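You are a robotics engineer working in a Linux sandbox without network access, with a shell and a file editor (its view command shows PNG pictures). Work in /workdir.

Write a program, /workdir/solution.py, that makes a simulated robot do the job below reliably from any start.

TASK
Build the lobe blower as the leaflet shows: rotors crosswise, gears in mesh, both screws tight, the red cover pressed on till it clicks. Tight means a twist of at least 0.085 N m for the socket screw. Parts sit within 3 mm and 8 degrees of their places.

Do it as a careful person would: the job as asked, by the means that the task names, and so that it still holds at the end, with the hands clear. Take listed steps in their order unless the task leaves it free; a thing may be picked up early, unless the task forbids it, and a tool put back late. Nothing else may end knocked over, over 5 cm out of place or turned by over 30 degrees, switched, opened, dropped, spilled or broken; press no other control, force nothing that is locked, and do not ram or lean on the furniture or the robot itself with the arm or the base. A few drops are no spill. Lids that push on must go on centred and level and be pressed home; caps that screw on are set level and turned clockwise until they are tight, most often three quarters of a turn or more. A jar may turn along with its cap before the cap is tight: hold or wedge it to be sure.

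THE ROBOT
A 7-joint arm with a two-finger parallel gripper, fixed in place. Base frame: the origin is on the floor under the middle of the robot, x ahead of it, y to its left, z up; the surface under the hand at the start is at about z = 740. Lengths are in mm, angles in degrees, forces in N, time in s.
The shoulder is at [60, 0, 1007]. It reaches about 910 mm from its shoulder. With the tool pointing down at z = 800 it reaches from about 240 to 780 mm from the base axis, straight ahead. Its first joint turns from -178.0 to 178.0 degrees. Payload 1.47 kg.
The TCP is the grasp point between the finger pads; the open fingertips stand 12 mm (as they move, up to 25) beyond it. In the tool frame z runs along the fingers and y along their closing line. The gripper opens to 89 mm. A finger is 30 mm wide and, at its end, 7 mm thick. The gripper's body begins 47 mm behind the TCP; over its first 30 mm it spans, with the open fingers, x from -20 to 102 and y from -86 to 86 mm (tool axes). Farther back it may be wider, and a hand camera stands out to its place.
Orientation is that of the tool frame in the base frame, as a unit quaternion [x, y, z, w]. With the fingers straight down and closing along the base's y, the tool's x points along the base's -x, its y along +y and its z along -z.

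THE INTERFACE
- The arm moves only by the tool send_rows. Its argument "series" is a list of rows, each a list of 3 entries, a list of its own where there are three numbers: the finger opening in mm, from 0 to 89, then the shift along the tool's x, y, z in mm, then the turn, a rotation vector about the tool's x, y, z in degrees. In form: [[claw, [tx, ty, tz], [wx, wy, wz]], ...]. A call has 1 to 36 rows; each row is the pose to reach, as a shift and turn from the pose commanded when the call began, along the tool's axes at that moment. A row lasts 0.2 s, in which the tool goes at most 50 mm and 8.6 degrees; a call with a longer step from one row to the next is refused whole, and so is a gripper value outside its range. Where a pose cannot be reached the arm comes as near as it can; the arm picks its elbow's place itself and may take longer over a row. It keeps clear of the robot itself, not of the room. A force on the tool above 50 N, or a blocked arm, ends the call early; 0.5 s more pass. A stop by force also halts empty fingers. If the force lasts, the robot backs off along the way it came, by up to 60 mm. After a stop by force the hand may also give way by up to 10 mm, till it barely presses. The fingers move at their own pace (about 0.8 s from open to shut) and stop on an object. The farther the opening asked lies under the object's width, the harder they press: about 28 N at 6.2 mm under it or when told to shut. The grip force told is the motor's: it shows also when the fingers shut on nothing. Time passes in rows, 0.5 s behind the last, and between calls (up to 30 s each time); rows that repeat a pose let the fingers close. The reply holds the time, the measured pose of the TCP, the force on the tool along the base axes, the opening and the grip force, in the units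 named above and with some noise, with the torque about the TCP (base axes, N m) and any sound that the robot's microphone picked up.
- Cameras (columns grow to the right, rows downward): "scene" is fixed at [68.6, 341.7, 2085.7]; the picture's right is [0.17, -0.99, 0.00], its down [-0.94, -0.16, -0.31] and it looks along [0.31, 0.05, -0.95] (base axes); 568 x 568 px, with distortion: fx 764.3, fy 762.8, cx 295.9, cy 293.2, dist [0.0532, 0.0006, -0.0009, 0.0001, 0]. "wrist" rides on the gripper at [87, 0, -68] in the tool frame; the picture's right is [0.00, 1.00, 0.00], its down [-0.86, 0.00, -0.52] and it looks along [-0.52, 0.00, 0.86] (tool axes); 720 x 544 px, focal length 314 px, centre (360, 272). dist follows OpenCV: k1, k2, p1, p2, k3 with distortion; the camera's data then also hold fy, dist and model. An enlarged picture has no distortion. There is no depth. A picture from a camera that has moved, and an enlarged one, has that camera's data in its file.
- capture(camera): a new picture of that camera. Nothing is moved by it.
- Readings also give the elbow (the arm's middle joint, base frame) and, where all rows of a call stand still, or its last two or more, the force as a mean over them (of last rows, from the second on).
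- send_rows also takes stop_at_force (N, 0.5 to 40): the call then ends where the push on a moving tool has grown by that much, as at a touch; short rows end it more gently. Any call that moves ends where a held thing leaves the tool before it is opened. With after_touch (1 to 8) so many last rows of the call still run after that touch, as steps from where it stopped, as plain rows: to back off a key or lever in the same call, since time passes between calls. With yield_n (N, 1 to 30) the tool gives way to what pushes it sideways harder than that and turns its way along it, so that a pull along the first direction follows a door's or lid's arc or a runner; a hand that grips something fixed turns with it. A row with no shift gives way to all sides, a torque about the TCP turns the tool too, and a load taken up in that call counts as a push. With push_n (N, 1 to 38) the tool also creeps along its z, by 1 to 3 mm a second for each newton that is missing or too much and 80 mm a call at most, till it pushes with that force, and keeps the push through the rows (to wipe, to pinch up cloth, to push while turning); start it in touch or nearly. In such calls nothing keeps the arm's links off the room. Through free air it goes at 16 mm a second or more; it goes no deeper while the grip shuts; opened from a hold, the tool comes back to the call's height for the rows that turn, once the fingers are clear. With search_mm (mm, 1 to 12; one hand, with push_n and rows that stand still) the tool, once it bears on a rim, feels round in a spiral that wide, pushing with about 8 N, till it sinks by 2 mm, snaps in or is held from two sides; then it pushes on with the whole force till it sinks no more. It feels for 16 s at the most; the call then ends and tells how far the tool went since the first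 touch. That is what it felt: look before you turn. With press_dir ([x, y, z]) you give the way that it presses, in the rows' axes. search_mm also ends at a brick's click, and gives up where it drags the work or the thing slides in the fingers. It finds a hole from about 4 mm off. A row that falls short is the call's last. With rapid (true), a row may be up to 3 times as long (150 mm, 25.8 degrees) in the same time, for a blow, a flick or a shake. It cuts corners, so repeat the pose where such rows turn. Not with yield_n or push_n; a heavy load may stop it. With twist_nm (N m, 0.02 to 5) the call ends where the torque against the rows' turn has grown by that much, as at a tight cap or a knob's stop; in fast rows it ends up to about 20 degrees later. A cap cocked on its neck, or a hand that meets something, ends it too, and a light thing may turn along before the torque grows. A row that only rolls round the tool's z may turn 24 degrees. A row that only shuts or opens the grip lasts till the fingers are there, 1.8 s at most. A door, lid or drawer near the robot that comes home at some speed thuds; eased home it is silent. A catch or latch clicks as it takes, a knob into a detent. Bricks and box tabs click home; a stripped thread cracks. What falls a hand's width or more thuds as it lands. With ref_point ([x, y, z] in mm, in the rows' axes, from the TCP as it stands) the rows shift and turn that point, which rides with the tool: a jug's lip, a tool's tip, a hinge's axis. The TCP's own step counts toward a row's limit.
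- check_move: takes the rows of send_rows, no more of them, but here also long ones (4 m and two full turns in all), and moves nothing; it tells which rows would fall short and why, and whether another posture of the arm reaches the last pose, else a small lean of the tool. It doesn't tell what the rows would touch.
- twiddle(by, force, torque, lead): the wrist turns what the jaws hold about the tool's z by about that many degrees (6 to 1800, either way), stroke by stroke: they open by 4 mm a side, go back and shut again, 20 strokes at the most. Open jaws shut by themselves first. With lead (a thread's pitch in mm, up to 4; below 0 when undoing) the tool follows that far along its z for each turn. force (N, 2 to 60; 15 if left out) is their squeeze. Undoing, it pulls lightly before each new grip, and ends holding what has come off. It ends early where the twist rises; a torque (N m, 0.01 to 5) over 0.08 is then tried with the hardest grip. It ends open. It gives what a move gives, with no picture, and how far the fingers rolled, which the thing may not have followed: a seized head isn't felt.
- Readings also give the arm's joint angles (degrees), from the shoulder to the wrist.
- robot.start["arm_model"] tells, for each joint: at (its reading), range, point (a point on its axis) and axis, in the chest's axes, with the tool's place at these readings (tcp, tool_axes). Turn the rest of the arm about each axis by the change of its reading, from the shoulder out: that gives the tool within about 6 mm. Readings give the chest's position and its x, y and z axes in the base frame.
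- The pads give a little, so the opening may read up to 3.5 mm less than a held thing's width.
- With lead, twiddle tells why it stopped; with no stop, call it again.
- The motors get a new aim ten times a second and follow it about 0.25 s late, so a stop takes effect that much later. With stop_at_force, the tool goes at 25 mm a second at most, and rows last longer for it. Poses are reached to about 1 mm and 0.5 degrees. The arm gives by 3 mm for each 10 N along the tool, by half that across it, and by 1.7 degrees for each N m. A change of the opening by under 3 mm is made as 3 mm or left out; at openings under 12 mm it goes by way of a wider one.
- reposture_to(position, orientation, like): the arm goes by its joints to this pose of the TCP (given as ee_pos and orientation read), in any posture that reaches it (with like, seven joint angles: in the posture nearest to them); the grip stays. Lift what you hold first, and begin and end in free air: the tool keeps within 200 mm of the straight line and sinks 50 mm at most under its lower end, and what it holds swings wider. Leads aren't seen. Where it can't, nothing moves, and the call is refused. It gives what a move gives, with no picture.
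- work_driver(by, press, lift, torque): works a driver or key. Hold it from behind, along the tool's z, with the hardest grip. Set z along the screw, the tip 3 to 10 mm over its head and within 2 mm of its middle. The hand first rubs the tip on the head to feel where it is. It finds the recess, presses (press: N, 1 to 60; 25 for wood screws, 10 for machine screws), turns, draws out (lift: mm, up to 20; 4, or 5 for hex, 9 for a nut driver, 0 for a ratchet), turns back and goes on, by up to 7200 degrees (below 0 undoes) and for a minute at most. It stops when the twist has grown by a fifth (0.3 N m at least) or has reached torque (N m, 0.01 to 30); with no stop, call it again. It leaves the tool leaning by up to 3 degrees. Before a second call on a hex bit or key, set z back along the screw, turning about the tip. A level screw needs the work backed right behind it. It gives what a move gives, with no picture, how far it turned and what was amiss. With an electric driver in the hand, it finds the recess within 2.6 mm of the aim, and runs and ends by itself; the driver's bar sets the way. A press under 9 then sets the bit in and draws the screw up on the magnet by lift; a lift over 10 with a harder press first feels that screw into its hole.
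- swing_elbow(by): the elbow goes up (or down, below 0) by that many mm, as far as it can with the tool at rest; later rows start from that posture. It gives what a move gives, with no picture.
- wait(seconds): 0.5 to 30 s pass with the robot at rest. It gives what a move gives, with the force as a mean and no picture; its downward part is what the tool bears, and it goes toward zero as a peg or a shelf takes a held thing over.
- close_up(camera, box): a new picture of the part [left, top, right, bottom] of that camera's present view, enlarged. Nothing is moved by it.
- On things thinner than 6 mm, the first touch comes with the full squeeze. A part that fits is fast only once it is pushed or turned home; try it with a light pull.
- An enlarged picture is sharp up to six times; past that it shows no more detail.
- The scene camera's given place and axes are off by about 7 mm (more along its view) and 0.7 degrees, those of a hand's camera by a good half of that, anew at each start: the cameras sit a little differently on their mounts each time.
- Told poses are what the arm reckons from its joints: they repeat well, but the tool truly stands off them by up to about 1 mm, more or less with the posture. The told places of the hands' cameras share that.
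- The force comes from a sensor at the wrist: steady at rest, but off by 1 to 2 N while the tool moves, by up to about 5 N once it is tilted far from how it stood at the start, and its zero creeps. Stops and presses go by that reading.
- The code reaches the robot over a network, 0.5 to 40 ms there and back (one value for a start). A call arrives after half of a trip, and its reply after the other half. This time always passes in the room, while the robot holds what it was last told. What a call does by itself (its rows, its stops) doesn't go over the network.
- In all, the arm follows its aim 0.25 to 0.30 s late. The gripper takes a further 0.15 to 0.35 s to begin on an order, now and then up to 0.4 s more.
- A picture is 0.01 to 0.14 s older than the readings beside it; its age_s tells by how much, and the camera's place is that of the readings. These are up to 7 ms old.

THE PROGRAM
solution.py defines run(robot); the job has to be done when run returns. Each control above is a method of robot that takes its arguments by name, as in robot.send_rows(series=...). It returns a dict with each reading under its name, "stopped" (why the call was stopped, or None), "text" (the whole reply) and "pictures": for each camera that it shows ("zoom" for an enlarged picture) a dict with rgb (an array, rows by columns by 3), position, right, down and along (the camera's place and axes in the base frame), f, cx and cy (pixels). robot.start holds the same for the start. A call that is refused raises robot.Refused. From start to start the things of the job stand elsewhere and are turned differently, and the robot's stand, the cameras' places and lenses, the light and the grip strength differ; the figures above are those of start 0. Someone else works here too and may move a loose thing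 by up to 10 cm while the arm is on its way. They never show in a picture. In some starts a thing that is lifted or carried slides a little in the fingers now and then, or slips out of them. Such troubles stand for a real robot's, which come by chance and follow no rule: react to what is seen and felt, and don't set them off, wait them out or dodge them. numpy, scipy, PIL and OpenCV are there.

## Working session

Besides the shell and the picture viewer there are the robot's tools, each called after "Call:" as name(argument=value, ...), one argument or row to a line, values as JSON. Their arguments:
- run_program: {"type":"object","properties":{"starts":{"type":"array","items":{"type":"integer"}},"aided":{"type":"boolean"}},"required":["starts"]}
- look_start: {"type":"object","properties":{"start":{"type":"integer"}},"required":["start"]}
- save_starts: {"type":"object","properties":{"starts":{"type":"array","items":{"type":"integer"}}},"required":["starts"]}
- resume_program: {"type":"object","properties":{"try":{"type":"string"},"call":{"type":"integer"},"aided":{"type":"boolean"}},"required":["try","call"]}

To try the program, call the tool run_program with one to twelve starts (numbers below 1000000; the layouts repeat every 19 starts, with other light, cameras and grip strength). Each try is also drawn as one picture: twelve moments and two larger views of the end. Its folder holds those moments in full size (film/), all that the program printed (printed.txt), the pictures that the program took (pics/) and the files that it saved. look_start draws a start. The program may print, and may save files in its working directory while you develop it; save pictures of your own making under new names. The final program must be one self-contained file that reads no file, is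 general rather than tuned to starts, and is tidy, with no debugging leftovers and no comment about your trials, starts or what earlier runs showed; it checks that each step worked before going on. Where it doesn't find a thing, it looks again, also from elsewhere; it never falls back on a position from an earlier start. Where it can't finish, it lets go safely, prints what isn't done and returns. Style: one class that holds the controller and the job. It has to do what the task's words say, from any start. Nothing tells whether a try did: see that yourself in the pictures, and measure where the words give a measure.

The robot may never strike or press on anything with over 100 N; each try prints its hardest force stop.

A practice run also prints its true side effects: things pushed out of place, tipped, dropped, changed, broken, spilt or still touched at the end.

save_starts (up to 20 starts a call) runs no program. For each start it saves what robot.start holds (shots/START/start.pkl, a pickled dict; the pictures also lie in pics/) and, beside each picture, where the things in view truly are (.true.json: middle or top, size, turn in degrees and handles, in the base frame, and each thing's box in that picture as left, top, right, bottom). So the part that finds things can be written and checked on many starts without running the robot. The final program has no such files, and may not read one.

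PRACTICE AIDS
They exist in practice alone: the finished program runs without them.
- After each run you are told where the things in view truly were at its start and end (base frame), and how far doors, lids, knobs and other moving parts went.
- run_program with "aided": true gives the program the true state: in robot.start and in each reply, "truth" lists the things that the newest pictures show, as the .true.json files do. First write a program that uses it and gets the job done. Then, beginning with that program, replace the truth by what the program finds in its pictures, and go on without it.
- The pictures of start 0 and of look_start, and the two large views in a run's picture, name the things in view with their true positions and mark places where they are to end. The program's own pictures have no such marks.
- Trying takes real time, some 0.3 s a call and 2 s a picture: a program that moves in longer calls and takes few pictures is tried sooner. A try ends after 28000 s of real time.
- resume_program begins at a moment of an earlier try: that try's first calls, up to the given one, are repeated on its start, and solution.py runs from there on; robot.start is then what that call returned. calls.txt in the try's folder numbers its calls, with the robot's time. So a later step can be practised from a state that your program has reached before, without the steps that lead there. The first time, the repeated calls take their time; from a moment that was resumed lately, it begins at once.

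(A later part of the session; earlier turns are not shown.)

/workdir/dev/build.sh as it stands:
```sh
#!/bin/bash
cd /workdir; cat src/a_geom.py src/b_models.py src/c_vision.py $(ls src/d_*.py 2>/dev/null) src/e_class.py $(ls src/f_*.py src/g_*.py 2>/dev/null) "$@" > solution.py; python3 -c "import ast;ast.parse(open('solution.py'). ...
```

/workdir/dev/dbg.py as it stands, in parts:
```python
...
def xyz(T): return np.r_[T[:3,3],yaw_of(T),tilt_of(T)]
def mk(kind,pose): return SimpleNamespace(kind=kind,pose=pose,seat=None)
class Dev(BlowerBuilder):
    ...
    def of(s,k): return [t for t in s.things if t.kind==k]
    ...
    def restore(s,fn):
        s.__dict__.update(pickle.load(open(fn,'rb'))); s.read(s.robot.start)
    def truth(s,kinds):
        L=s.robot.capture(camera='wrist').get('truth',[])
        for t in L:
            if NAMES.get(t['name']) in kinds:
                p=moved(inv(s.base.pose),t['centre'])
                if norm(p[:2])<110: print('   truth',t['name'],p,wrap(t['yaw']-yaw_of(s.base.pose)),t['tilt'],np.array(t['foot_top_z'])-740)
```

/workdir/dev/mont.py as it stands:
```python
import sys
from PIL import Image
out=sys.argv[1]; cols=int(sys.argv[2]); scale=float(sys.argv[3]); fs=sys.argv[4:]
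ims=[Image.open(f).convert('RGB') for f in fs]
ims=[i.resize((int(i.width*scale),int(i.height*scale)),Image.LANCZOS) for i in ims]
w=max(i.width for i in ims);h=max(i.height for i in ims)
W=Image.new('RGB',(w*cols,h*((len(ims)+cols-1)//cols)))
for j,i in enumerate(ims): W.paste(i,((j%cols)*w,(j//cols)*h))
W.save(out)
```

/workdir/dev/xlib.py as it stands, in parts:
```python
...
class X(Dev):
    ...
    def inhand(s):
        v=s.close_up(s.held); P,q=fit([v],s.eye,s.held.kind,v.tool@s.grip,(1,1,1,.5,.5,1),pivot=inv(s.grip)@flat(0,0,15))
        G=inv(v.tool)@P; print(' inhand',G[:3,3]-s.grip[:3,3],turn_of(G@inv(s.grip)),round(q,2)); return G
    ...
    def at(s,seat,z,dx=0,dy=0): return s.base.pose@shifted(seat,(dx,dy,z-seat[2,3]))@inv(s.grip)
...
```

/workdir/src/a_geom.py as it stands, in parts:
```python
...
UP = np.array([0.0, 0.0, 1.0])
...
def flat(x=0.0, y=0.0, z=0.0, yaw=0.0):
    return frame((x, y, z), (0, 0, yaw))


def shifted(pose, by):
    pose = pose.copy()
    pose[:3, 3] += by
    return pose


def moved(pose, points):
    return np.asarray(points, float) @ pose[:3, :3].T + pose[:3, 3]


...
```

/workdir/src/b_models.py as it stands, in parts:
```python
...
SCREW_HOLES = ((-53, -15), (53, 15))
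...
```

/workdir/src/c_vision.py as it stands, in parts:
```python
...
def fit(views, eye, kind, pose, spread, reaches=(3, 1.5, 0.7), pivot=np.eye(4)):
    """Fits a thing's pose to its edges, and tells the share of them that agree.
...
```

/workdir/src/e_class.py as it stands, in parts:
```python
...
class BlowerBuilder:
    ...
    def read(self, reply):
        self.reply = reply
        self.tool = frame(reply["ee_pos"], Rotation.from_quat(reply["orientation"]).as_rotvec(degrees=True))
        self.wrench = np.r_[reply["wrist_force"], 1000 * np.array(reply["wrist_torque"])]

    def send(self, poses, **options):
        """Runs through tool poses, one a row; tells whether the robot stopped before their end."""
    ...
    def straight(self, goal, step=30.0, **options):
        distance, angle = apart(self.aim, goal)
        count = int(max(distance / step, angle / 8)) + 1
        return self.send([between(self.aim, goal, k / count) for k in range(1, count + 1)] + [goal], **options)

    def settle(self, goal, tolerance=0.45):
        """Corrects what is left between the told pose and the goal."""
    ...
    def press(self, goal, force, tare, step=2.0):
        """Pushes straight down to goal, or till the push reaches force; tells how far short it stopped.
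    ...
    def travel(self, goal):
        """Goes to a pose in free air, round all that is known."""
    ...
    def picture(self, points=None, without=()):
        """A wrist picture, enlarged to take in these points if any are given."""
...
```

```bash
cd /workdir; grep -n " 931.0 " runs/015_start5/calls.txt; cat > dev/x4.py <<'E'
def run(robot):
    s=X(robot); s.restore('/workdir/runs/015_start5/state11.pkl'); x,y=SCREW_HOLES[0]
    s.grip=s.inhand(); seat=flat(x,y,78,40); sc=mk('screw',s.base.pose@flat(x,y,17))
    s.travel(s.at(seat,110)); s.straight(s.at(seat,84)); s.settle(s.aim)
    v=s.picture(moved(s.base.pose@flat(x,y,78),[[-9,-9,0],[9,9,0],[-9,9,20],[9,-9,20]]),[s.held]+s.of('screw')); P,q=fit([v],s.eye,'screw',sc.pose,(1,1,.1,.02,.02,.01),(1.5,.7)); print('screw',xyz(inv(s.base.pose)@P),q)
    s.grip=s.inhand()
    for dx,dy in((0,0),(.6,0),(-.6,0),(0,.8),(0,-.8),(1.2,0),(-1.2,0),(0,1.5)):
        seat=flat(x+dx,y+dy,78,40); s.straight(s.at(seat,81)); s.settle(s.aim,.3); s.send([s.aim]*2); s.curve=[]; tare=s.wrench.copy(); p0=(inv(s.base.pose)@s.tool@s.grip)[:2,3]-(x,y)
        z=s.press(s.at(seat,72),4,tare,1.2); out=['%.1f'%(z+72)]
        for j in range(8):
            C=s.tool@s.grip; C=flat(*C[:3,3]); s.send([C@flat(yaw=-5)@inv(C)@s.aim]+[C@flat(yaw=-10)@inv(C)@s.aim]*3); T=inv(s.base.pose)@s.tool@s.grip
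            out.append('%.1f/%.0f/%.2f'%(T[2,3],s.wrench[2]-tare[2],s.wrench[5]/1000))
            if s.wrench[5]>120: break
        print((dx,dy),p0,*out,T[:2,3]-(x,y)); C=s.tool@s.grip; C=flat(*C[:3,3]); s.straight(C@flat(yaw=4)@inv(C)@s.aim); s.straight(shifted(s.aim,12*UP),4)
    s.truth(['screw','key'])
E
dev/build.sh dev/dbg.py dev/xlib.py dev/x4.py
```

```text
691:691 931.0 s swing_elbow
692:692 931.0 s close_up
```

Call:
resume_program(
  try="runs/015_start5",
  call=692,
  aided=true,
)

```text
start 5: the program ran to its end; ended at 1149 s after 173 calls; force stops 0; side effects: lb key is still touched; picture: runs/016_start5/film.png
truly, at the start (base frame, mm): blower base plate middle [457.0, 210.0, 752.0], turned 26.0 degrees; rotor casing middle [264.0, 379.0, 758.0], turned 28.0 degrees; head plate middle [671.0, -82.0, 749.0], turned 43.0 degrees; sealed bearing middle [324.0, 614.0, 747.0], turned -56.0 degrees; sealed bearing middle [374.0, 352.0, 747.0], turned 28.0 degrees; dowel pin middle [304.0, 502.0, 781.0], turned -45.0 degrees; lobe rotor middle [378.0, 511.0, 785.0], turned -101.0 degrees; timing gear middle [522.0, 30.0, 748.0], turned -178.0 degrees; sealed bearing middle [194.0, 303.0, 747.0], turned -169.0 degrees; sealed bearing middle [122.0, 464.0, 747.0], turned 66.0 degrees; dowel pin middle [332.0, 474.0, 781.0], turned -45.0 degrees; lobe rotor middle [313.0, 263.0, 785.0], turned 164.0 degrees; timing gear middle [566.0, 118.0, 748.0], turned -154.0 degrees; socket screw middle [633.0, 187.0, 775.0], turned -45.0 degrees; socket screw middle [661.0, 159.0, 775.0], turned -45.0 degrees; gear cover middle [333.0, 112.0, 759.0], turned 117.0 degrees
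truly, at the end (base frame, mm): blower base plate middle [457.0, 210.0, 752.0], turned 26.0 degrees; rotor casing middle [457.0, 210.0, 783.0], turned 26.0 degrees; head plate middle [457.0, 211.0, 811.0], turned 26.0 degrees; sealed bearing middle [324.0, 614.0, 747.0], turned -56.0 degrees; sealed bearing middle [374.0, 352.0, 747.0], turned 28.0 degrees; dowel pin middle [402.0, 200.0, 786.0], turned -93.0 degrees; lobe rotor middle [443.0, 203.0, 798.0], turned -154.0 degrees; timing gear middle [522.0, 30.0, 748.0], turned -178.0 degrees; dowel pin middle [511.0, 220.0, 786.0], turned -94.0 degrees; lobe rotor middle [471.0, 217.0, 798.0], turned 116.0 degrees; timing gear middle [566.0, 118.0, 748.0], turned -154.0 degrees; socket screw middle [416.0, 173.0, 787.0], turned 162.0 degrees; socket screw middle [498.0, 247.0, 793.0], turned -4.0 degrees; gear cover middle [333.0, 112.0, 759.0], turned 117.0 degrees; hex key middle [414.0, 173.0, 885.0], turned -10.0 degrees
 inhand [-0.42  0.45 -0.08] [-0.27 -0.27  0.2 ] 0.9
screw [-52.22 -14.37  16.99   0.     0.  ] 0.5925925925925926
 inhand [ 3.56  0.18 -1.29] [-0.08  1.28 -0.29] 0.64
(0, 0) [ 0.75 -0.24] 78.4 78.4/4/0.00 78.3/4/0.00 78.3/4/0.02 78.4/4/0.01 78.4/4/0.01 78.4/4/0.02 78.4/4/0.00 78.4/5/0.01 [ 0.25 -0.11]
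(0.6, 0) [1.23 0.43] 78.5 78.5/6/0.01 78.5/5/0.01 78.5/5/0.01 78.5/6/0.01 78.5/6/0.01 78.2/6/0.00 78.4/7/0.00 78.5/7/0.00 [0.8  1.14]
(-0.6, 0) [-0.37  1.8 ] 78.4 78.4/6/0.01 78.4/6/0.00 78.3/6/0.00 78.4/6/0.00 78.5/6/0.00 78.5/6/0.01 78.3/6/0.00 78.3/7/0.00 [-0.28  1.07]
(0, 0.8) [-0.05  0.1 ] 78.3 78.3/6/0.01 78.4/6/0.01 78.4/6/0.01 78.4/6/0.00 78.3/7/0.01 78.3/7/0.00 78.3/7/0.01 78.4/7/0.02 [ 0.7  -0.11]
(0, -0.8) [-0.14 -1.54] 78.3 78.3/7/0.00 78.3/6/0.00 78.4/6/0.01 78.4/6/0.02 78.4/6/0.01 78.4/7/0.02 77.3/4/0.01 77.1/5/0.01 [ 2.81 -1.31]
(1.2, 0) [ 1.17 -0.23] 78.3 78.3/5/0.00 78.4/6/0.01 77.1/4/0.00 77.0/4/0.00 75.4/2/0.02 75.4/1/0.23 [ 2.74 -0.03]
(-1.2, 0) [-1.09  0.13] 78.1 78.1/6/0.01 78.1/6/0.00 78.1/4/0.00 78.4/5/0.01 78.4/5/0.00 78.4/5/0.00 78.4/5/0.00 78.4/5/0.00 [ 0.61 -0.46]
(0, 1.5) [-0.79  1.13] 78.3 78.4/4/-0.01 78.2/5/0.01 78.2/5/0.01 78.3/5/0.00 78.3/4/0.01 78.3/5/0.00 78.3/5/0.01 78.3/5/0.01 [-0.01  0.73]
   truth socket screw [-52.57 -14.6   47.01] 135.72868870805507 0 [17. 78.]
   truth socket screw [53.71 15.46 53.01] -30.271311291944954 0 [23. 84.]
   truth hex key [-54.36 -13.72 145.01] -36.271311291944954 1 [ 87. 202.]
```

```bash
cd /workdir; d=$(ls -d runs/* | tail -1); head -4 $d/printed.txt | cut -c1-200; python3 dev/mont.py pics/m.png 2 0.8 $(ls $d/pics/*zoom.png | tail -2)
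```

```text
 inhand [-0.42  0.45 -0.08] [-0.27 -0.27  0.2 ] 0.9
screw [-52.22 -14.37  16.99   0.     0.  ] 0.5925925925925926
 inhand [ 3.56  0.18 -1.29] [-0.08  1.28 -0.29] 0.64
(0, 0) [ 0.75 -0.24] 78.4 78.4/4/0.00 78.3/4/0.00 78.3/4/0.02 78.4/4/0.01 78.4/4/0.01 78.4/4/0.02 78.4/4/0.00 78.4/5/0.01 [ 0.25 -0.11]
```

View /workdir/pics/m.png

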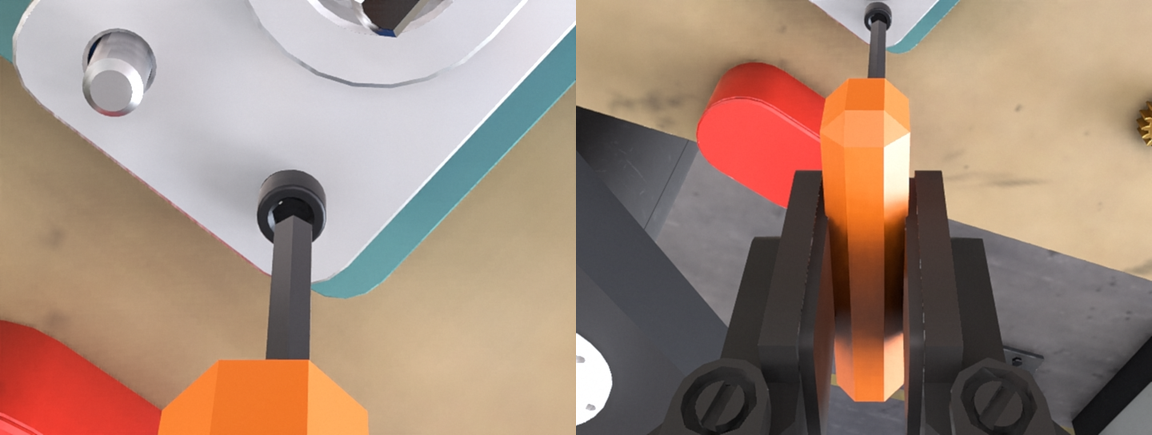

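```bash
cd /workdir; python3 - <<'E'
s=open('dev/x4.py').read()
a=s.index("    v=s.picture"); b=s.index("    for dx,dy")
s=s[:a]+s[b:]
s=s.replace("((0,0),(.6,0),(-.6,0),(0,.8),(0,-.8),(1.2,0),(-1.2,0),(0,1.5))","((0,0),(.6,0),(-.6,0),(0,.8),(0,-.8),(1.4,0),(-1.2,0),(0,1.5),(0,-1.3),(2,0))").replace("1.2); out","1.5); out")
open('dev/x4.py','w').write(s)
E
dev/build.sh dev/dbg.py dev/xlib.py dev/x4.py
```

```text
(no output)
```

Call:
resume_program(
  try="runs/015_start5",
  call=692,
  aided=true,
)

```text
start 5: the program ran to its end; ended at 1180 s after 200 calls; force stops 0; side effects: lb key is still touched; picture: runs/017_start5/film.png
truly, at the start (base frame, mm): blower base plate middle [457.0, 210.0, 752.0], turned 26.0 degrees; rotor casing middle [264.0, 379.0, 758.0], turned 28.0 degrees; head plate middle [671.0, -82.0, 749.0], turned 43.0 degrees; sealed bearing middle [324.0, 614.0, 747.0], turned -56.0 degrees; sealed bearing middle [374.0, 352.0, 747.0], turned 28.0 degrees; dowel pin middle [304.0, 502.0, 781.0], turned -45.0 degrees; lobe rotor middle [378.0, 511.0, 785.0], turned -101.0 degrees; timing gear middle [522.0, 30.0, 748.0], turned -178.0 degrees; sealed bearing middle [194.0, 303.0, 747.0], turned -169.0 degrees; sealed bearing middle [122.0, 464.0, 747.0], turned 66.0 degrees; dowel pin middle [332.0, 474.0, 781.0], turned -45.0 degrees; lobe rotor middle [313.0, 263.0, 785.0], turned 164.0 degrees; timing gear middle [566.0, 118.0, 748.0], turned -154.0 degrees; socket screw middle [633.0, 187.0, 775.0], turned -45.0 degrees; socket screw middle [661.0, 159.0, 775.0], turned -45.0 degrees; gear cover middle [333.0, 112.0, 759.0], turned 117.0 degrees
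truly, at the end (base frame, mm): blower base plate middle [457.0, 210.0, 752.0], turned 26.0 degrees; rotor casing middle [457.0, 210.0, 783.0], turned 26.0 degrees; head plate middle [457.0, 211.0, 811.0], turned 26.0 degrees; sealed bearing middle [324.0, 614.0, 747.0], turned -56.0 degrees; sealed bearing middle [374.0, 352.0, 747.0], turned 28.0 degrees; dowel pin middle [403.0, 200.0, 786.0], turned -93.0 degrees; lobe rotor middle [443.0, 203.0, 798.0], turned -154.0 degrees; timing gear middle [522.0, 30.0, 748.0], turned -178.0 degrees; dowel pin middle [511.0, 220.0, 786.0], turned -94.0 degrees; lobe rotor middle [471.0, 217.0, 798.0], turned 116.0 degrees; timing gear middle [566.0, 118.0, 748.0], turned -154.0 degrees; socket screw middle [416.0, 173.0, 787.0], turned 153.0 degrees; socket screw middle [498.0, 247.0, 793.0], turned -4.0 degrees; gear cover middle [333.0, 112.0, 759.0], turned 117.0 degrees; hex key middle [418.0, 175.0, 884.0], turned -10.0 degrees
 inhand [-0.42  0.45 -0.09] [-0.28 -0.27  0.21] 0.89
(0, 0) [0.75 1.13] 75.6 75.8/5/0.00 75.9/5/0.01 76.0/5/0.00 75.7/4/0.01 73.6/-0/0.00 73.6/1/0.22 [-0.24  0.04]
(0.6, 0) [-0.58 -0.14] 75.9 75.8/6/0.00 75.9/5/0.01 75.9/5/0.01 75.8/5/0.00 75.7/6/-0.02 73.3/0/0.21 [-0.17 -0.24]
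(-0.6, 0) [-0.16 -0.49] 75.6 75.7/7/0.02 75.8/7/0.02 75.8/7/0.00 75.7/7/-0.01 75.3/7/-0.01 72.9/1/0.19 [0.01 0.36]
(0, 0.8) [-1.19  0.36] 75.2 75.4/6/0.00 75.5/6/0.00 75.5/6/0.00 75.4/5/0.00 75.4/5/-0.02 73.3/1/0.17 [-0.24  0.19]
(0, -0.8) [-1.23 -0.7 ] 75.2 75.6/7/0.00 75.4/7/0.01 75.4/7/0.00 75.4/7/0.00 75.2/7/0.00 73.0/1/0.17 [-0.09 -0.73]
(1.4, 0) [0.63 0.51] 75.1 75.3/5/0.00 75.3/5/0.02 75.3/6/0.00 75.4/5/0.01 75.2/6/-0.01 72.9/1/0.20 [-0.29 -0.31]
(-1.2, 0) [-1.79 -0.02] 76.6 76.6/6/-0.01 75.7/5/0.00 75.5/4/0.01 75.3/3/0.00 75.1/4/0.00 73.5/0/0.12 73.5/1/0.28 [0.05 0.08]
(0, 1.5) [-0.03  1.01] 73.2 73.2/5/0.21 [0.08 0.3 ]
(0, -1.3) [-0.67 -1.61] 76.4 76.5/6/0.00 76.4/5/0.00 76.6/5/0.00 76.6/5/0.00 76.6/5/0.00 76.5/4/0.00 76.5/5/0.00 76.5/5/0.00 [ 1.62 -1.42]
(2, 0) [ 1.84 -0.57] 76.4 76.4/6/0.00 76.4/6/0.00 76.4/6/0.00 76.4/6/-0.01 76.4/6/0.01 76.4/6/0.00 76.4/6/0.00 76.4/7/-0.01 [4.25 1.01]
   truth socket screw [-52.57 -14.6   47.01] 126.72868870805507 0 [17. 78.]
   truth socket screw [53.71 15.46 53.01] -30.271311291944954 0 [23. 84.]
   truth hex key [-49.89 -13.69 144.01] -36.271311291944954 1 [ 86. 201.]
```

```bash
cd /workdir && ls -la . src dev && wc -l src/* dev/* && cat dev/build.sh
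```

```text
.:
total 76
drwxr-xr-x  8 agent agent  4096 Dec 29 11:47 .
drwxr-xr-x 22 root  root   4096 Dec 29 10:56 ..
drwxr-xr-x  2 agent agent  4096 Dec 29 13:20 dev
drwxr-xr-x  2 agent agent  4096 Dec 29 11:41 pics
drwxr-xr-x 29 agent agent  4096 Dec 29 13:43 runs
drwxr-xr-x 21 agent agent  4096 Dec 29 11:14 shots
-rw-r--r--  1 agent agent 43480 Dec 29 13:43 solution.py
drwxr-xr-x  2 agent agent  4096 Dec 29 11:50 src
drwxr-xr-x  3 agent agent  4096 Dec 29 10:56 start0

dev:
total 116
drwxr-xr-x 2 agent agent 4096 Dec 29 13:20 .
drwxr-xr-x 8 agent agent 4096 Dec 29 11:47 ..
-rw-r--r-- 1 agent agent 2429 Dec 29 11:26 ba.py
-rwxr-xr-x 1 agent agent  241 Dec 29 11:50 build.sh
-rw-r--r-- 1 agent agent 2070 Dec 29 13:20 dbg.py
-rw-r--r-- 1 agent agent 1116 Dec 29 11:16 e1.py
-rw-r--r-- 1 agent agent 1499 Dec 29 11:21 e2.py
-rw-r--r-- 1 agent agent 1613 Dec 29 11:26 e3.py
-rw-r--r-- 1 agent agent 1227 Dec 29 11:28 e4.py
-rw-r--r-- 1 agent agent  936 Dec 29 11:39 e5.py
-rw-r--r-- 1 agent agent  278 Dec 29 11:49 eye5.pkl
-rw-r--r-- 1 agent agent 1139 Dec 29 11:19 kin_t.py
-rw-r--r-- 1 agent agent 4151 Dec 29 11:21 lib0.py
-rw-r--r-- 1 agent agent 2391 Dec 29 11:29 meas.py
-rw-r--r-- 1 agent agent  954 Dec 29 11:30 meas2.py
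-rw-r--r-- 1 agent agent  434 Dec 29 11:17 mont.py
-rw-r--r-- 1 agent agent 2449 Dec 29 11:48 off.py
-rw-r--r-- 1 agent agent 1076 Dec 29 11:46 t1.py
-rw-r--r-- 1 agent agent  928 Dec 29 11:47 t2.py
-rw-r--r-- 1 agent agent  905 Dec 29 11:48 t3.py
-rw-r--r-- 1 agent agent 1577 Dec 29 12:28 t4.py
-rw-r--r-- 1 agent agent 1416 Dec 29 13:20 t5.py
-rw-r--r-- 1 agent agent 2782 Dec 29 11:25 v0.py
-rw-r--r-- 1 agent agent 1265 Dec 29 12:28 x1.py
-rw-r--r-- 1 agent agent 1094 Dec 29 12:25 x2.py
-rw-r--r-- 1 agent agent  575 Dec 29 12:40 x3.py
-rw-r--r-- 1 agent agent 1093 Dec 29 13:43 x4.py
-rw-r--r-- 1 agent agent 3934 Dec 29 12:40 xlib.py

src:
total 52
drwxr-xr-x 2 agent agent  4096 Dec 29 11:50 .
drwxr-xr-x 8 agent agent  4096 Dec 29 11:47 ..
-rw-r--r-- 1 agent agent  9410 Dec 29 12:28 a_geom.py
-rw-r--r-- 1 agent agent  5135 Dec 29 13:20 b_models.py
-rw-r--r-- 1 agent agent  9786 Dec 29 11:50 c_vision.py
-rw-r--r-- 1 agent agent 12052 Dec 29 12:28 e_class.py
  234 src/a_geom.py
  101 src/b_models.py
  182 src/c_vision.py
  234 src/e_class.py
   47 dev/ba.py
    2 dev/build.sh
   30 dev/dbg.py
   21 dev/e1.py
   32 dev/e2.py
   28 dev/e3.py
   25 dev/e4.py
   16 dev/e5.py
    0 dev/eye5.pkl
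   21 dev/kin_t.py
   70 dev/lib0.py
   32 dev/meas.py
   13 dev/meas2.py
    9 dev/mont.py
   36 dev/off.py
   15 dev/t1.py
   14 dev/t2.py
   13 dev/t3.py
   23 dev/t4.py
   18 dev/t5.py
   54 dev/v0.py
   17 dev/x1.py
   11 dev/x2.py
    7 dev/x3.py
   13 dev/x4.py
   45 dev/xlib.py
 1363 total
#!/bin/bash
cd /workdir; cat src/a_geom.py src/b_models.py src/c_vision.py $(ls src/d_*.py 2>/dev/null) src/e_class.py $(ls src/f_*.py src/g_*.py 2>/dev/null) "$@" > solution.py; python3 -c "import ast;ast.parse(open('solution.py').read())"
```

```bash
cd /workdir && cat src/a_geom.py src/b_models.py
```

```text
"""Builds the lobe blower with the arm, its wrist camera and its force sensor.

Lengths are in mm, angles in degrees and forces in N. Poses are 4 x 4 matrices in the robot's base
frame. A part's own frame lies in the middle of its foot, with z up and x along its length.
"""
from functools import lru_cache
from itertools import product
from types import SimpleNamespace

import cv2
import numpy as np
from numpy.linalg import inv, norm
from scipy.ndimage import gaussian_filter1d
from scipy.optimize import least_squares
from scipy.spatial.transform import Rotation

# ------------------------------------------------------------------------------------ poses

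UP = np.array([0.0, 0.0, 1.0])
CRUISE = 105.0  # the hand and its load travel this high over the bench, above every loose part


def frame(shift=(0, 0, 0), turn=(0, 0, 0)):
    """The pose with this place and this rotation vector."""
    pose = np.eye(4)
    pose[:3, :3] = cv2.Rodrigues(np.radians(np.array(turn, float)))[0]
    pose[:3, 3] = shift
    return pose


def flat(x=0.0, y=0.0, z=0.0, yaw=0.0):
    return frame((x, y, z), (0, 0, yaw))


def shifted(pose, by):
    pose = pose.copy()
    pose[:3, 3] += by
    return pose


def moved(pose, points):
    return np.asarray(points, float) @ pose[:3, :3].T + pose[:3, 3]


def turn_of(pose):
    return Rotation.from_matrix(pose[:3, :3]).as_rotvec(degrees=True)


def yaw_of(pose):
    return np.degrees(np.arctan2(pose[1, 0], pose[0, 0]))


def tilt_of(pose):
    return np.degrees(np.arccos(np.clip(pose[2, 2], -1, 1)))


def wrap(angle, period=360):
    return (angle + period / 2) % period - period / 2


def unit(vectors):
    return vectors / np.maximum(norm(vectors, axis=-1, keepdims=True), 1e-9)


def heading(angle):
    return np.array([np.cos(np.radians(angle)), np.sin(np.radians(angle)), 0.0])


def apart(first, second):
    """Distance and angle between two poses."""
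    step = inv(first) @ second
    return norm(step[:3, 3]), norm(turn_of(step))


def offset_of(pose, origin):
    """Shift (mm) and turn (rad) from one pose to another, in base axes."""
    return np.r_[pose[:3, 3] - origin[:3, 3], np.radians(turn_of(pose @ inv(origin)))]


def with_offset(pose, offset):
    turned = frame(turn=np.degrees(offset[3:])) @ pose
    turned[:3, 3] = pose[:3, 3] + offset[:3]
    return turned


def between(first, second, share):
    step = inv(first) @ second
    return first @ frame(step[:3, 3] * share, turn_of(step) * share)


# -------------------------------------------------------------------------------------- arm

SHOULDER = np.array([60.0, 0.0, 1007.0])
UPPER_ARM, FOREARM = 297.67, 351.16
FINGERS_DOWN = frame(turn=(180, 0, 0))
EYE = frame((86.5, 0, -67.9)) @ frame(turn=(0, -31.1, 0)) @ flat(yaw=90)


def posture(tool):
    """Joint angles, elbow and wrist for a tool pose with the elbow up; None if it is out of reach."""
    x, z = tool[:3, 0], tool[:3, 2]
    flange = tool[:3, 3] - 246.8 * z - SHOULDER
    forearm = unit(flange * (1, 1, 0))
    for _ in range(10):
        offset = unit(forearm - z * (forearm @ z))
        wrist = flange - 76 * offset
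        span = np.clip(norm(wrist), 100, UPPER_ARM + FOREARM - 0.01)
        aim = np.degrees(np.arctan2(np.hypot(*wrist[:2]), wrist[2]))
        excess = UPPER_ARM ** 2 - FOREARM ** 2
        upper = aim - np.degrees(np.arccos((span ** 2 + excess) / (2 * UPPER_ARM * span)))
        lower = aim + np.degrees(np.arccos((span ** 2 - excess) / (2 * FOREARM * span))) + 12.75
        swivel = np.degrees(np.arctan2(wrist[1], wrist[0]))
        out = heading(swivel)
        forearm = out * np.sin(np.radians(lower)) + UP * np.cos(np.radians(lower))
    side = np.array([-out[1], out[0], 0])
    joints = np.array([
        swivel, upper - 10.16, 0, lower - upper + 10.16,
        np.degrees(np.arctan2(z @ side, z @ np.cross(side, forearm))),
        np.degrees(np.arccos(np.clip(forearm @ z, -1, 1))),
        np.degrees(np.arctan2(-offset @ tool[:3, 1], offset @ x))])
    if (not 150 < norm(wrist) < UPPER_ARM + FOREARM - 6 or abs(swivel) > 108 or joints[3] > 177
            or abs(joints[4]) > 70 or not 14 < joints[5] < 150 or abs(joints[6]) > 158
            or offset @ unit(forearm - z * (forearm @ z)) < 0.9999):
        return None
    elbow = UPPER_ARM * (out * np.sin(np.radians(upper)) + UP * np.cos(np.radians(upper)))
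    return SimpleNamespace(joints=joints, elbow=SHOULDER + elbow, wrist=SHOULDER + wrist)


def compliance(tool):
    """How far the TCP shifts (mm) and turns (rad) for each N and N mm on it, in base axes."""
    give = np.diag([0, 0, 0.13, 0, 0, 0])
    for pivot, softness in ((SHOULDER, 1.95e-6), (moved(tool, (0, 0, -246.8)), 4.2e-6)):
        lever = np.r_[np.cross(np.eye(3), tool[:3, 3] - pivot).T, np.eye(3)]
        give = give + softness * lever @ lever.T
    return give


def polar(tool):
    """A tool pose as azimuth, radius, height, spin and two angles of lean, seen from the shoulder."""
    x, y = tool[:2, 3] - SHOULDER[:2]
    azimuth = np.degrees(np.arctan2(y, x))
    local = flat(yaw=-azimuth) @ tool @ FINGERS_DOWN
    lean = unit(np.cross(UP, local[:3, 2])) * tilt_of(local)
    spin = yaw_of(frame(turn=-lean) @ local)
    return np.array([azimuth, np.hypot(x, y), tool[2, 3], spin, lean[0], lean[1]])


def from_polar(azimuth, radius, height, spin, lean_x=0.0, lean_y=0.0):
    return (flat(*SHOULDER[:2], 0, azimuth) @ frame((radius, 0, height), (lean_x, lean_y, 0))
            @ flat(yaw=spin) @ FINGERS_DOWN)


# ----------------------------------------------------------------------------------- solids


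def block(half_x, half_y, radius, low, high, x=0.0, y=0.0):
    """An upright prism whose outline is a rectangle with round corners."""
    return (x, y, half_x, half_y, radius, low, high)


def disc(radius, low, high, x=0.0, y=0.0):
    return block(radius, radius, radius, low, high, x, y)


def gap(points, solids):
    """Distance of each point from the nearest solid, negative inside."""
    x, y, half_x, half_y, radius, low, high = np.asarray(solids, float).T
    along = abs(points[..., :1] - x) - half_x + radius
    across = abs(points[..., 1:2] - y) - half_y + radius
    side = (np.hypot(np.maximum(along, 0), np.maximum(across, 0))
            + np.minimum(np.maximum(along, across), 0) - radius)
    end = np.maximum(low - points[..., 2:], points[..., 2:] - high)
    outside = np.hypot(np.maximum(side, 0), np.maximum(end, 0))
    return (outside + np.minimum(np.maximum(side, end), 0)).min(-1)


def outline(solid, step=4.0, arc=9):
    """Points and outward normals round a prism, counter-clockwise."""
    x, y, half_x, half_y, radius = solid[:5]
    points, normals = [], []
    for quarter, (a, b) in enumerate([(half_x, half_y), (half_y, half_x)] * 2):
        count = int(2 * (b - radius) / step)
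        run = ((np.arange(count) + 0.5) / max(count, 1) * 2 - 1) * (b - radius)
        angles = np.r_[np.zeros(count), (np.arange(arc) + 0.5) / arc * np.pi / 2]
        normal = np.c_[np.cos(angles), np.sin(angles), 0 * angles]
        inner = np.c_[np.full(count + arc, a - radius), np.r_[run, np.full(arc, b - radius)], 0 * angles]
        points.append(moved(flat(x, y, 0, 90 * quarter), inner + radius * normal))
        normals.append(moved(flat(yaw=90 * quarter), normal))
    return np.vstack(points), np.vstack(normals)


def skin(solids, step=5.0):
    """Points on the sides and tops of some solids."""
    points = []
    for solid in solids:
        x, y, half_x, half_y, radius, low, high = solid
        rim = outline(solid, step, 2 + int(radius / step))[0]
        points += [rim + z * UP for z in np.linspace(low, high, 2 + int((high - low) / step / 1.5))]
        top = np.array(list(product(x + np.arange(step - half_x, half_x, step * 1.5),
                                    y + np.arange(step - half_y, half_y, step * 1.5), [high])))
        if len(top):
            points.append(top[gap(top, [solid]) < 0.01])
    return np.vstack(points)


def fingertip(opening):
    """How far the fingertips stand beyond the TCP."""
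    return np.sqrt(55 ** 2 - (opening / 2 - 9) ** 2) - 29.9


@lru_cache(maxsize=None)
def hand(opening):
    """The fingers, and with some room to spare their links, the body and the camera, in tool axes."""
    tip, half = fingertip(opening), opening / 2
    reach = np.interp(opening, [8, 22, 58, 89], [53, 59, 72, 82]) + 6
    height = np.interp(opening, [8, 22, 58, 89], [-38, -42, -53, -66]) + 8
    solids = []
    for side in (-1, 1):
        for half_x, inner, outer, low, high in (
                (15.5, half, half + 7, tip - 39, tip),
                (7.5, half + 7, half + 14, tip - 45, tip - 8),
                (16, half, half + 21, -70, tip - 37),
                (16, half, (half + 21 + reach) / 2, -80, (tip - 37 + height) / 2),
                (16, half, reach, -95, height)):
            solids.append(block(half_x, (outer - inner) / 2, 0.5, low, high, 0, side * (inner + outer) / 2))
    return np.array(solids + [
        block(28, 53, 5, -100, -43), block(41, 54, 10, -155, -95), block(17, 30, 3, -123, -77, -46),
        block(22, 19, 3, -103, -61, 88), block(38, 19, 3, -132, -90, 55), disc(52, -290, -150)])


def corners(solids):
    x, y, half_x, half_y, _, low, high = np.asarray(solids, float).T
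    return np.stack([np.c_[x + a * half_x, y + b * half_y, z]
                     for a, b, z in product((-1, 1), (-1, 1), (low, high))], 1)


# ------------------------------------------------------------------------------------ parts

# Weights on the logarithms of red, green and blue that rise by about one from outside an edge to
# inside it. ANY takes an edge of any colour.
RED, BLUE, TEAL = (1.6, -1.6, 0), (-1.3, 0, 1.3), (-3, 3, 0)
BRASS, GREY, DARK, ANY = (0.5, 3, -3.5), (-4, 0, 4), (-0.6, -0.6, -0.6), (0, 0, 0)
ORANGE, NOT_RED, NOT_TEAL = (1.2, 0, -1.2), (-1.6, 1.6, 0), (3, -3, 0)

PITCH = 16.0
DOWEL_HOLES = ((-53, 15), (53, -15))
SCREW_HOLES = ((-53, -15), (53, 15))
AXES = ((-PITCH, 0), (PITCH, 0))


def wall(solid, colour, chamfer=0.5, shape=None):
    """An outer wall, which shows an edge wherever it stands against what lies behind it."""
    points, normals = shape or outline(solid)
    return SimpleNamespace(points=points, normals=normals, low=solid[5], high=solid[6], chamfer=chamfer,
                           colour=colour)


def mark(solid, colour, shape=None):
    """An edge on the top of a solid that shows from everywhere above it."""
    points, normals = shape or outline(solid, arc=4 if solid[4] < 6 else 9)
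    return SimpleNamespace(points=points + solid[6] * UP, normals=normals, colour=colour)


def holes(places, radius, height, colour=DARK):
    return [mark(disc(radius, 0, height, x, y), colour) for x, y in places]


def normals_of(points):
    return unit(np.cross(np.roll(points, -1, 0) - np.roll(points, 1, 0), UP))


def lobes():
    """The rotor's outline: cycloids on the pitch circle, less half a millimetre."""
    roll = (np.arange(64) + 0.5) * np.pi / 32 - np.pi / 4
    outer = 20 * np.exp(1j * roll) + 4 * np.exp(5j * roll)
    inner = 12 * np.exp(1j * roll) - 4 * np.exp(-3j * roll)
    curve = np.where(np.cos(2 * roll) > 0, outer, inner)
    points = np.c_[curve.real, curve.imag, 0 * roll]
    return points - 0.5 * normals_of(points), normals_of(points)


def teeth():
    """Two points on each flank of the gear's 18 teeth."""
    points, normals = [], []
    for tooth, side, (x, y, slope) in product(range(18), (-1, 1), ((15.3, 1.2, 12), (16.5, 0.8, 28))):
        points.append(moved(flat(yaw=20 * tooth), (x, side * y, 0)))
        normals.append(heading(20 * tooth + side * (90 - slope)))
    return np.array(points), np.array(normals)


def model(solids, walls, marks=(), period=0):
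    """A kind of thing; period is the turn after which it looks the same, 0 for a round one."""
    solids = np.array(solids, float)
    box = corners(solids).reshape(-1, 3)
    size = norm(np.ptp(box, axis=0))
    return SimpleNamespace(solids=solids, walls=walls, marks=list(marks), period=period, size=size,
                           height=box[:, 2].max(), points=skin(solids, np.clip(size / 30, 3, 12)))


def models():
    slab, pad = block(80, 50, 10, 0, 25), block(64.7, 28.7, 9, 0, 25)
    casing, plate, boss = block(65, 29, 9, 0, 37), block(65, 29, 9, 0, 10), block(35.5, 19.5, 19.5, 10, 18)
    bearing, dowel, cover = disc(11, 0, 15), disc(4, 0, 72), block(39, 23, 23, 0, 38)
    shank, head, hub = disc(3, 0, 55), disc(5, 55, 61), disc(10, 9, 17)
    lobe, shaft = disc(11.5, 11.5, 47.5, 12), disc(5, 47.5, 72)
    bit, sleeve, handle = disc(2.7, 0, 81), disc(5.5, 81, 100), block(36.5, 7, 4.1, 100, 114)
    dowel_rack, screw_rack, sheet = block(110, 28, 0.5, 0, 17), block(75, 20, 0.5, 0, 32), block(210, 148, 1, -3, 0)
    return {
        "base": model(
            [slab, block(8, 71, 1, 4, 21)], [wall(slab, TEAL, 0.7)],
            [mark(pad, NOT_TEAL)] + holes(AXES, 11.22, 24.45) + holes(DOWEL_HOLES, 4.2, 24.45)
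            + holes(SCREW_HOLES, 3.2, 24.45), 180),
        "bearing": model(
            [bearing], [wall(bearing, ANY, 0.8)], holes([(0, 0)], 9.15, 14.8, RED) + holes([(0, 0)], 7.15, 14.8, NOT_RED)),
        "dowel": model([dowel], [wall(dowel, ANY, 1.2)]),
        "casing": model([casing], [wall(casing, BLUE, 0.7)], holes(DOWEL_HOLES + SCREW_HOLES, 4.3, 36.5), 180),
        "rotor": model(
            [lobe, disc(11.5, 11.5, 47.5, -12), block(12, 7.5, 0.5, 11.5, 47.5), disc(5, 0, 91)],
            [wall(lobe, DARK, 0.5, lobes()), wall(shaft, ANY, 0)], period=180),
        "head plate": model(
            [plate, boss], [wall(plate, GREY, 0.7)], holes(DOWEL_HOLES, 4.3, 9.5) + holes(SCREW_HOLES, 3.4, 9.5), 180),
        "screw": model([shank, head], [wall(shank, DARK, 0.5), wall(head, DARK, 0.5)]),
        "gear": model(
            [disc(17.4, 0, 9), hub], [],
            [mark(disc(17.4, 0, 9), BRASS, teeth()), mark(disc(9.8, 0, 16.8), ANY),
             mark(block(5.3, 3.75, 2, 0, 16.6), DARK, outline(block(5.3, 3.75, 2, 0, 0), 0.8, 1))], 180),
        "cover": model([cover], [wall(cover, RED, 0.7)], period=180),
        "dowel rack": model([dowel_rack, block(120, 28, 0.5, 0, 6)], [wall(dowel_rack, GREY, 0)], period=180),
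        "screw rack": model([screw_rack, block(85, 20, 0.5, 0, 6)], [wall(screw_rack, GREY, 0)], period=180),
        "key": model([bit, sleeve, handle], [wall(bit, DARK, 0.4), wall(sleeve, ORANGE, 2), wall(handle, ORANGE, 4)], period=180),
        "leaflet": model([sheet], [wall(sheet, GREY, 0)], period=180),
    }


MODELS = models()
```

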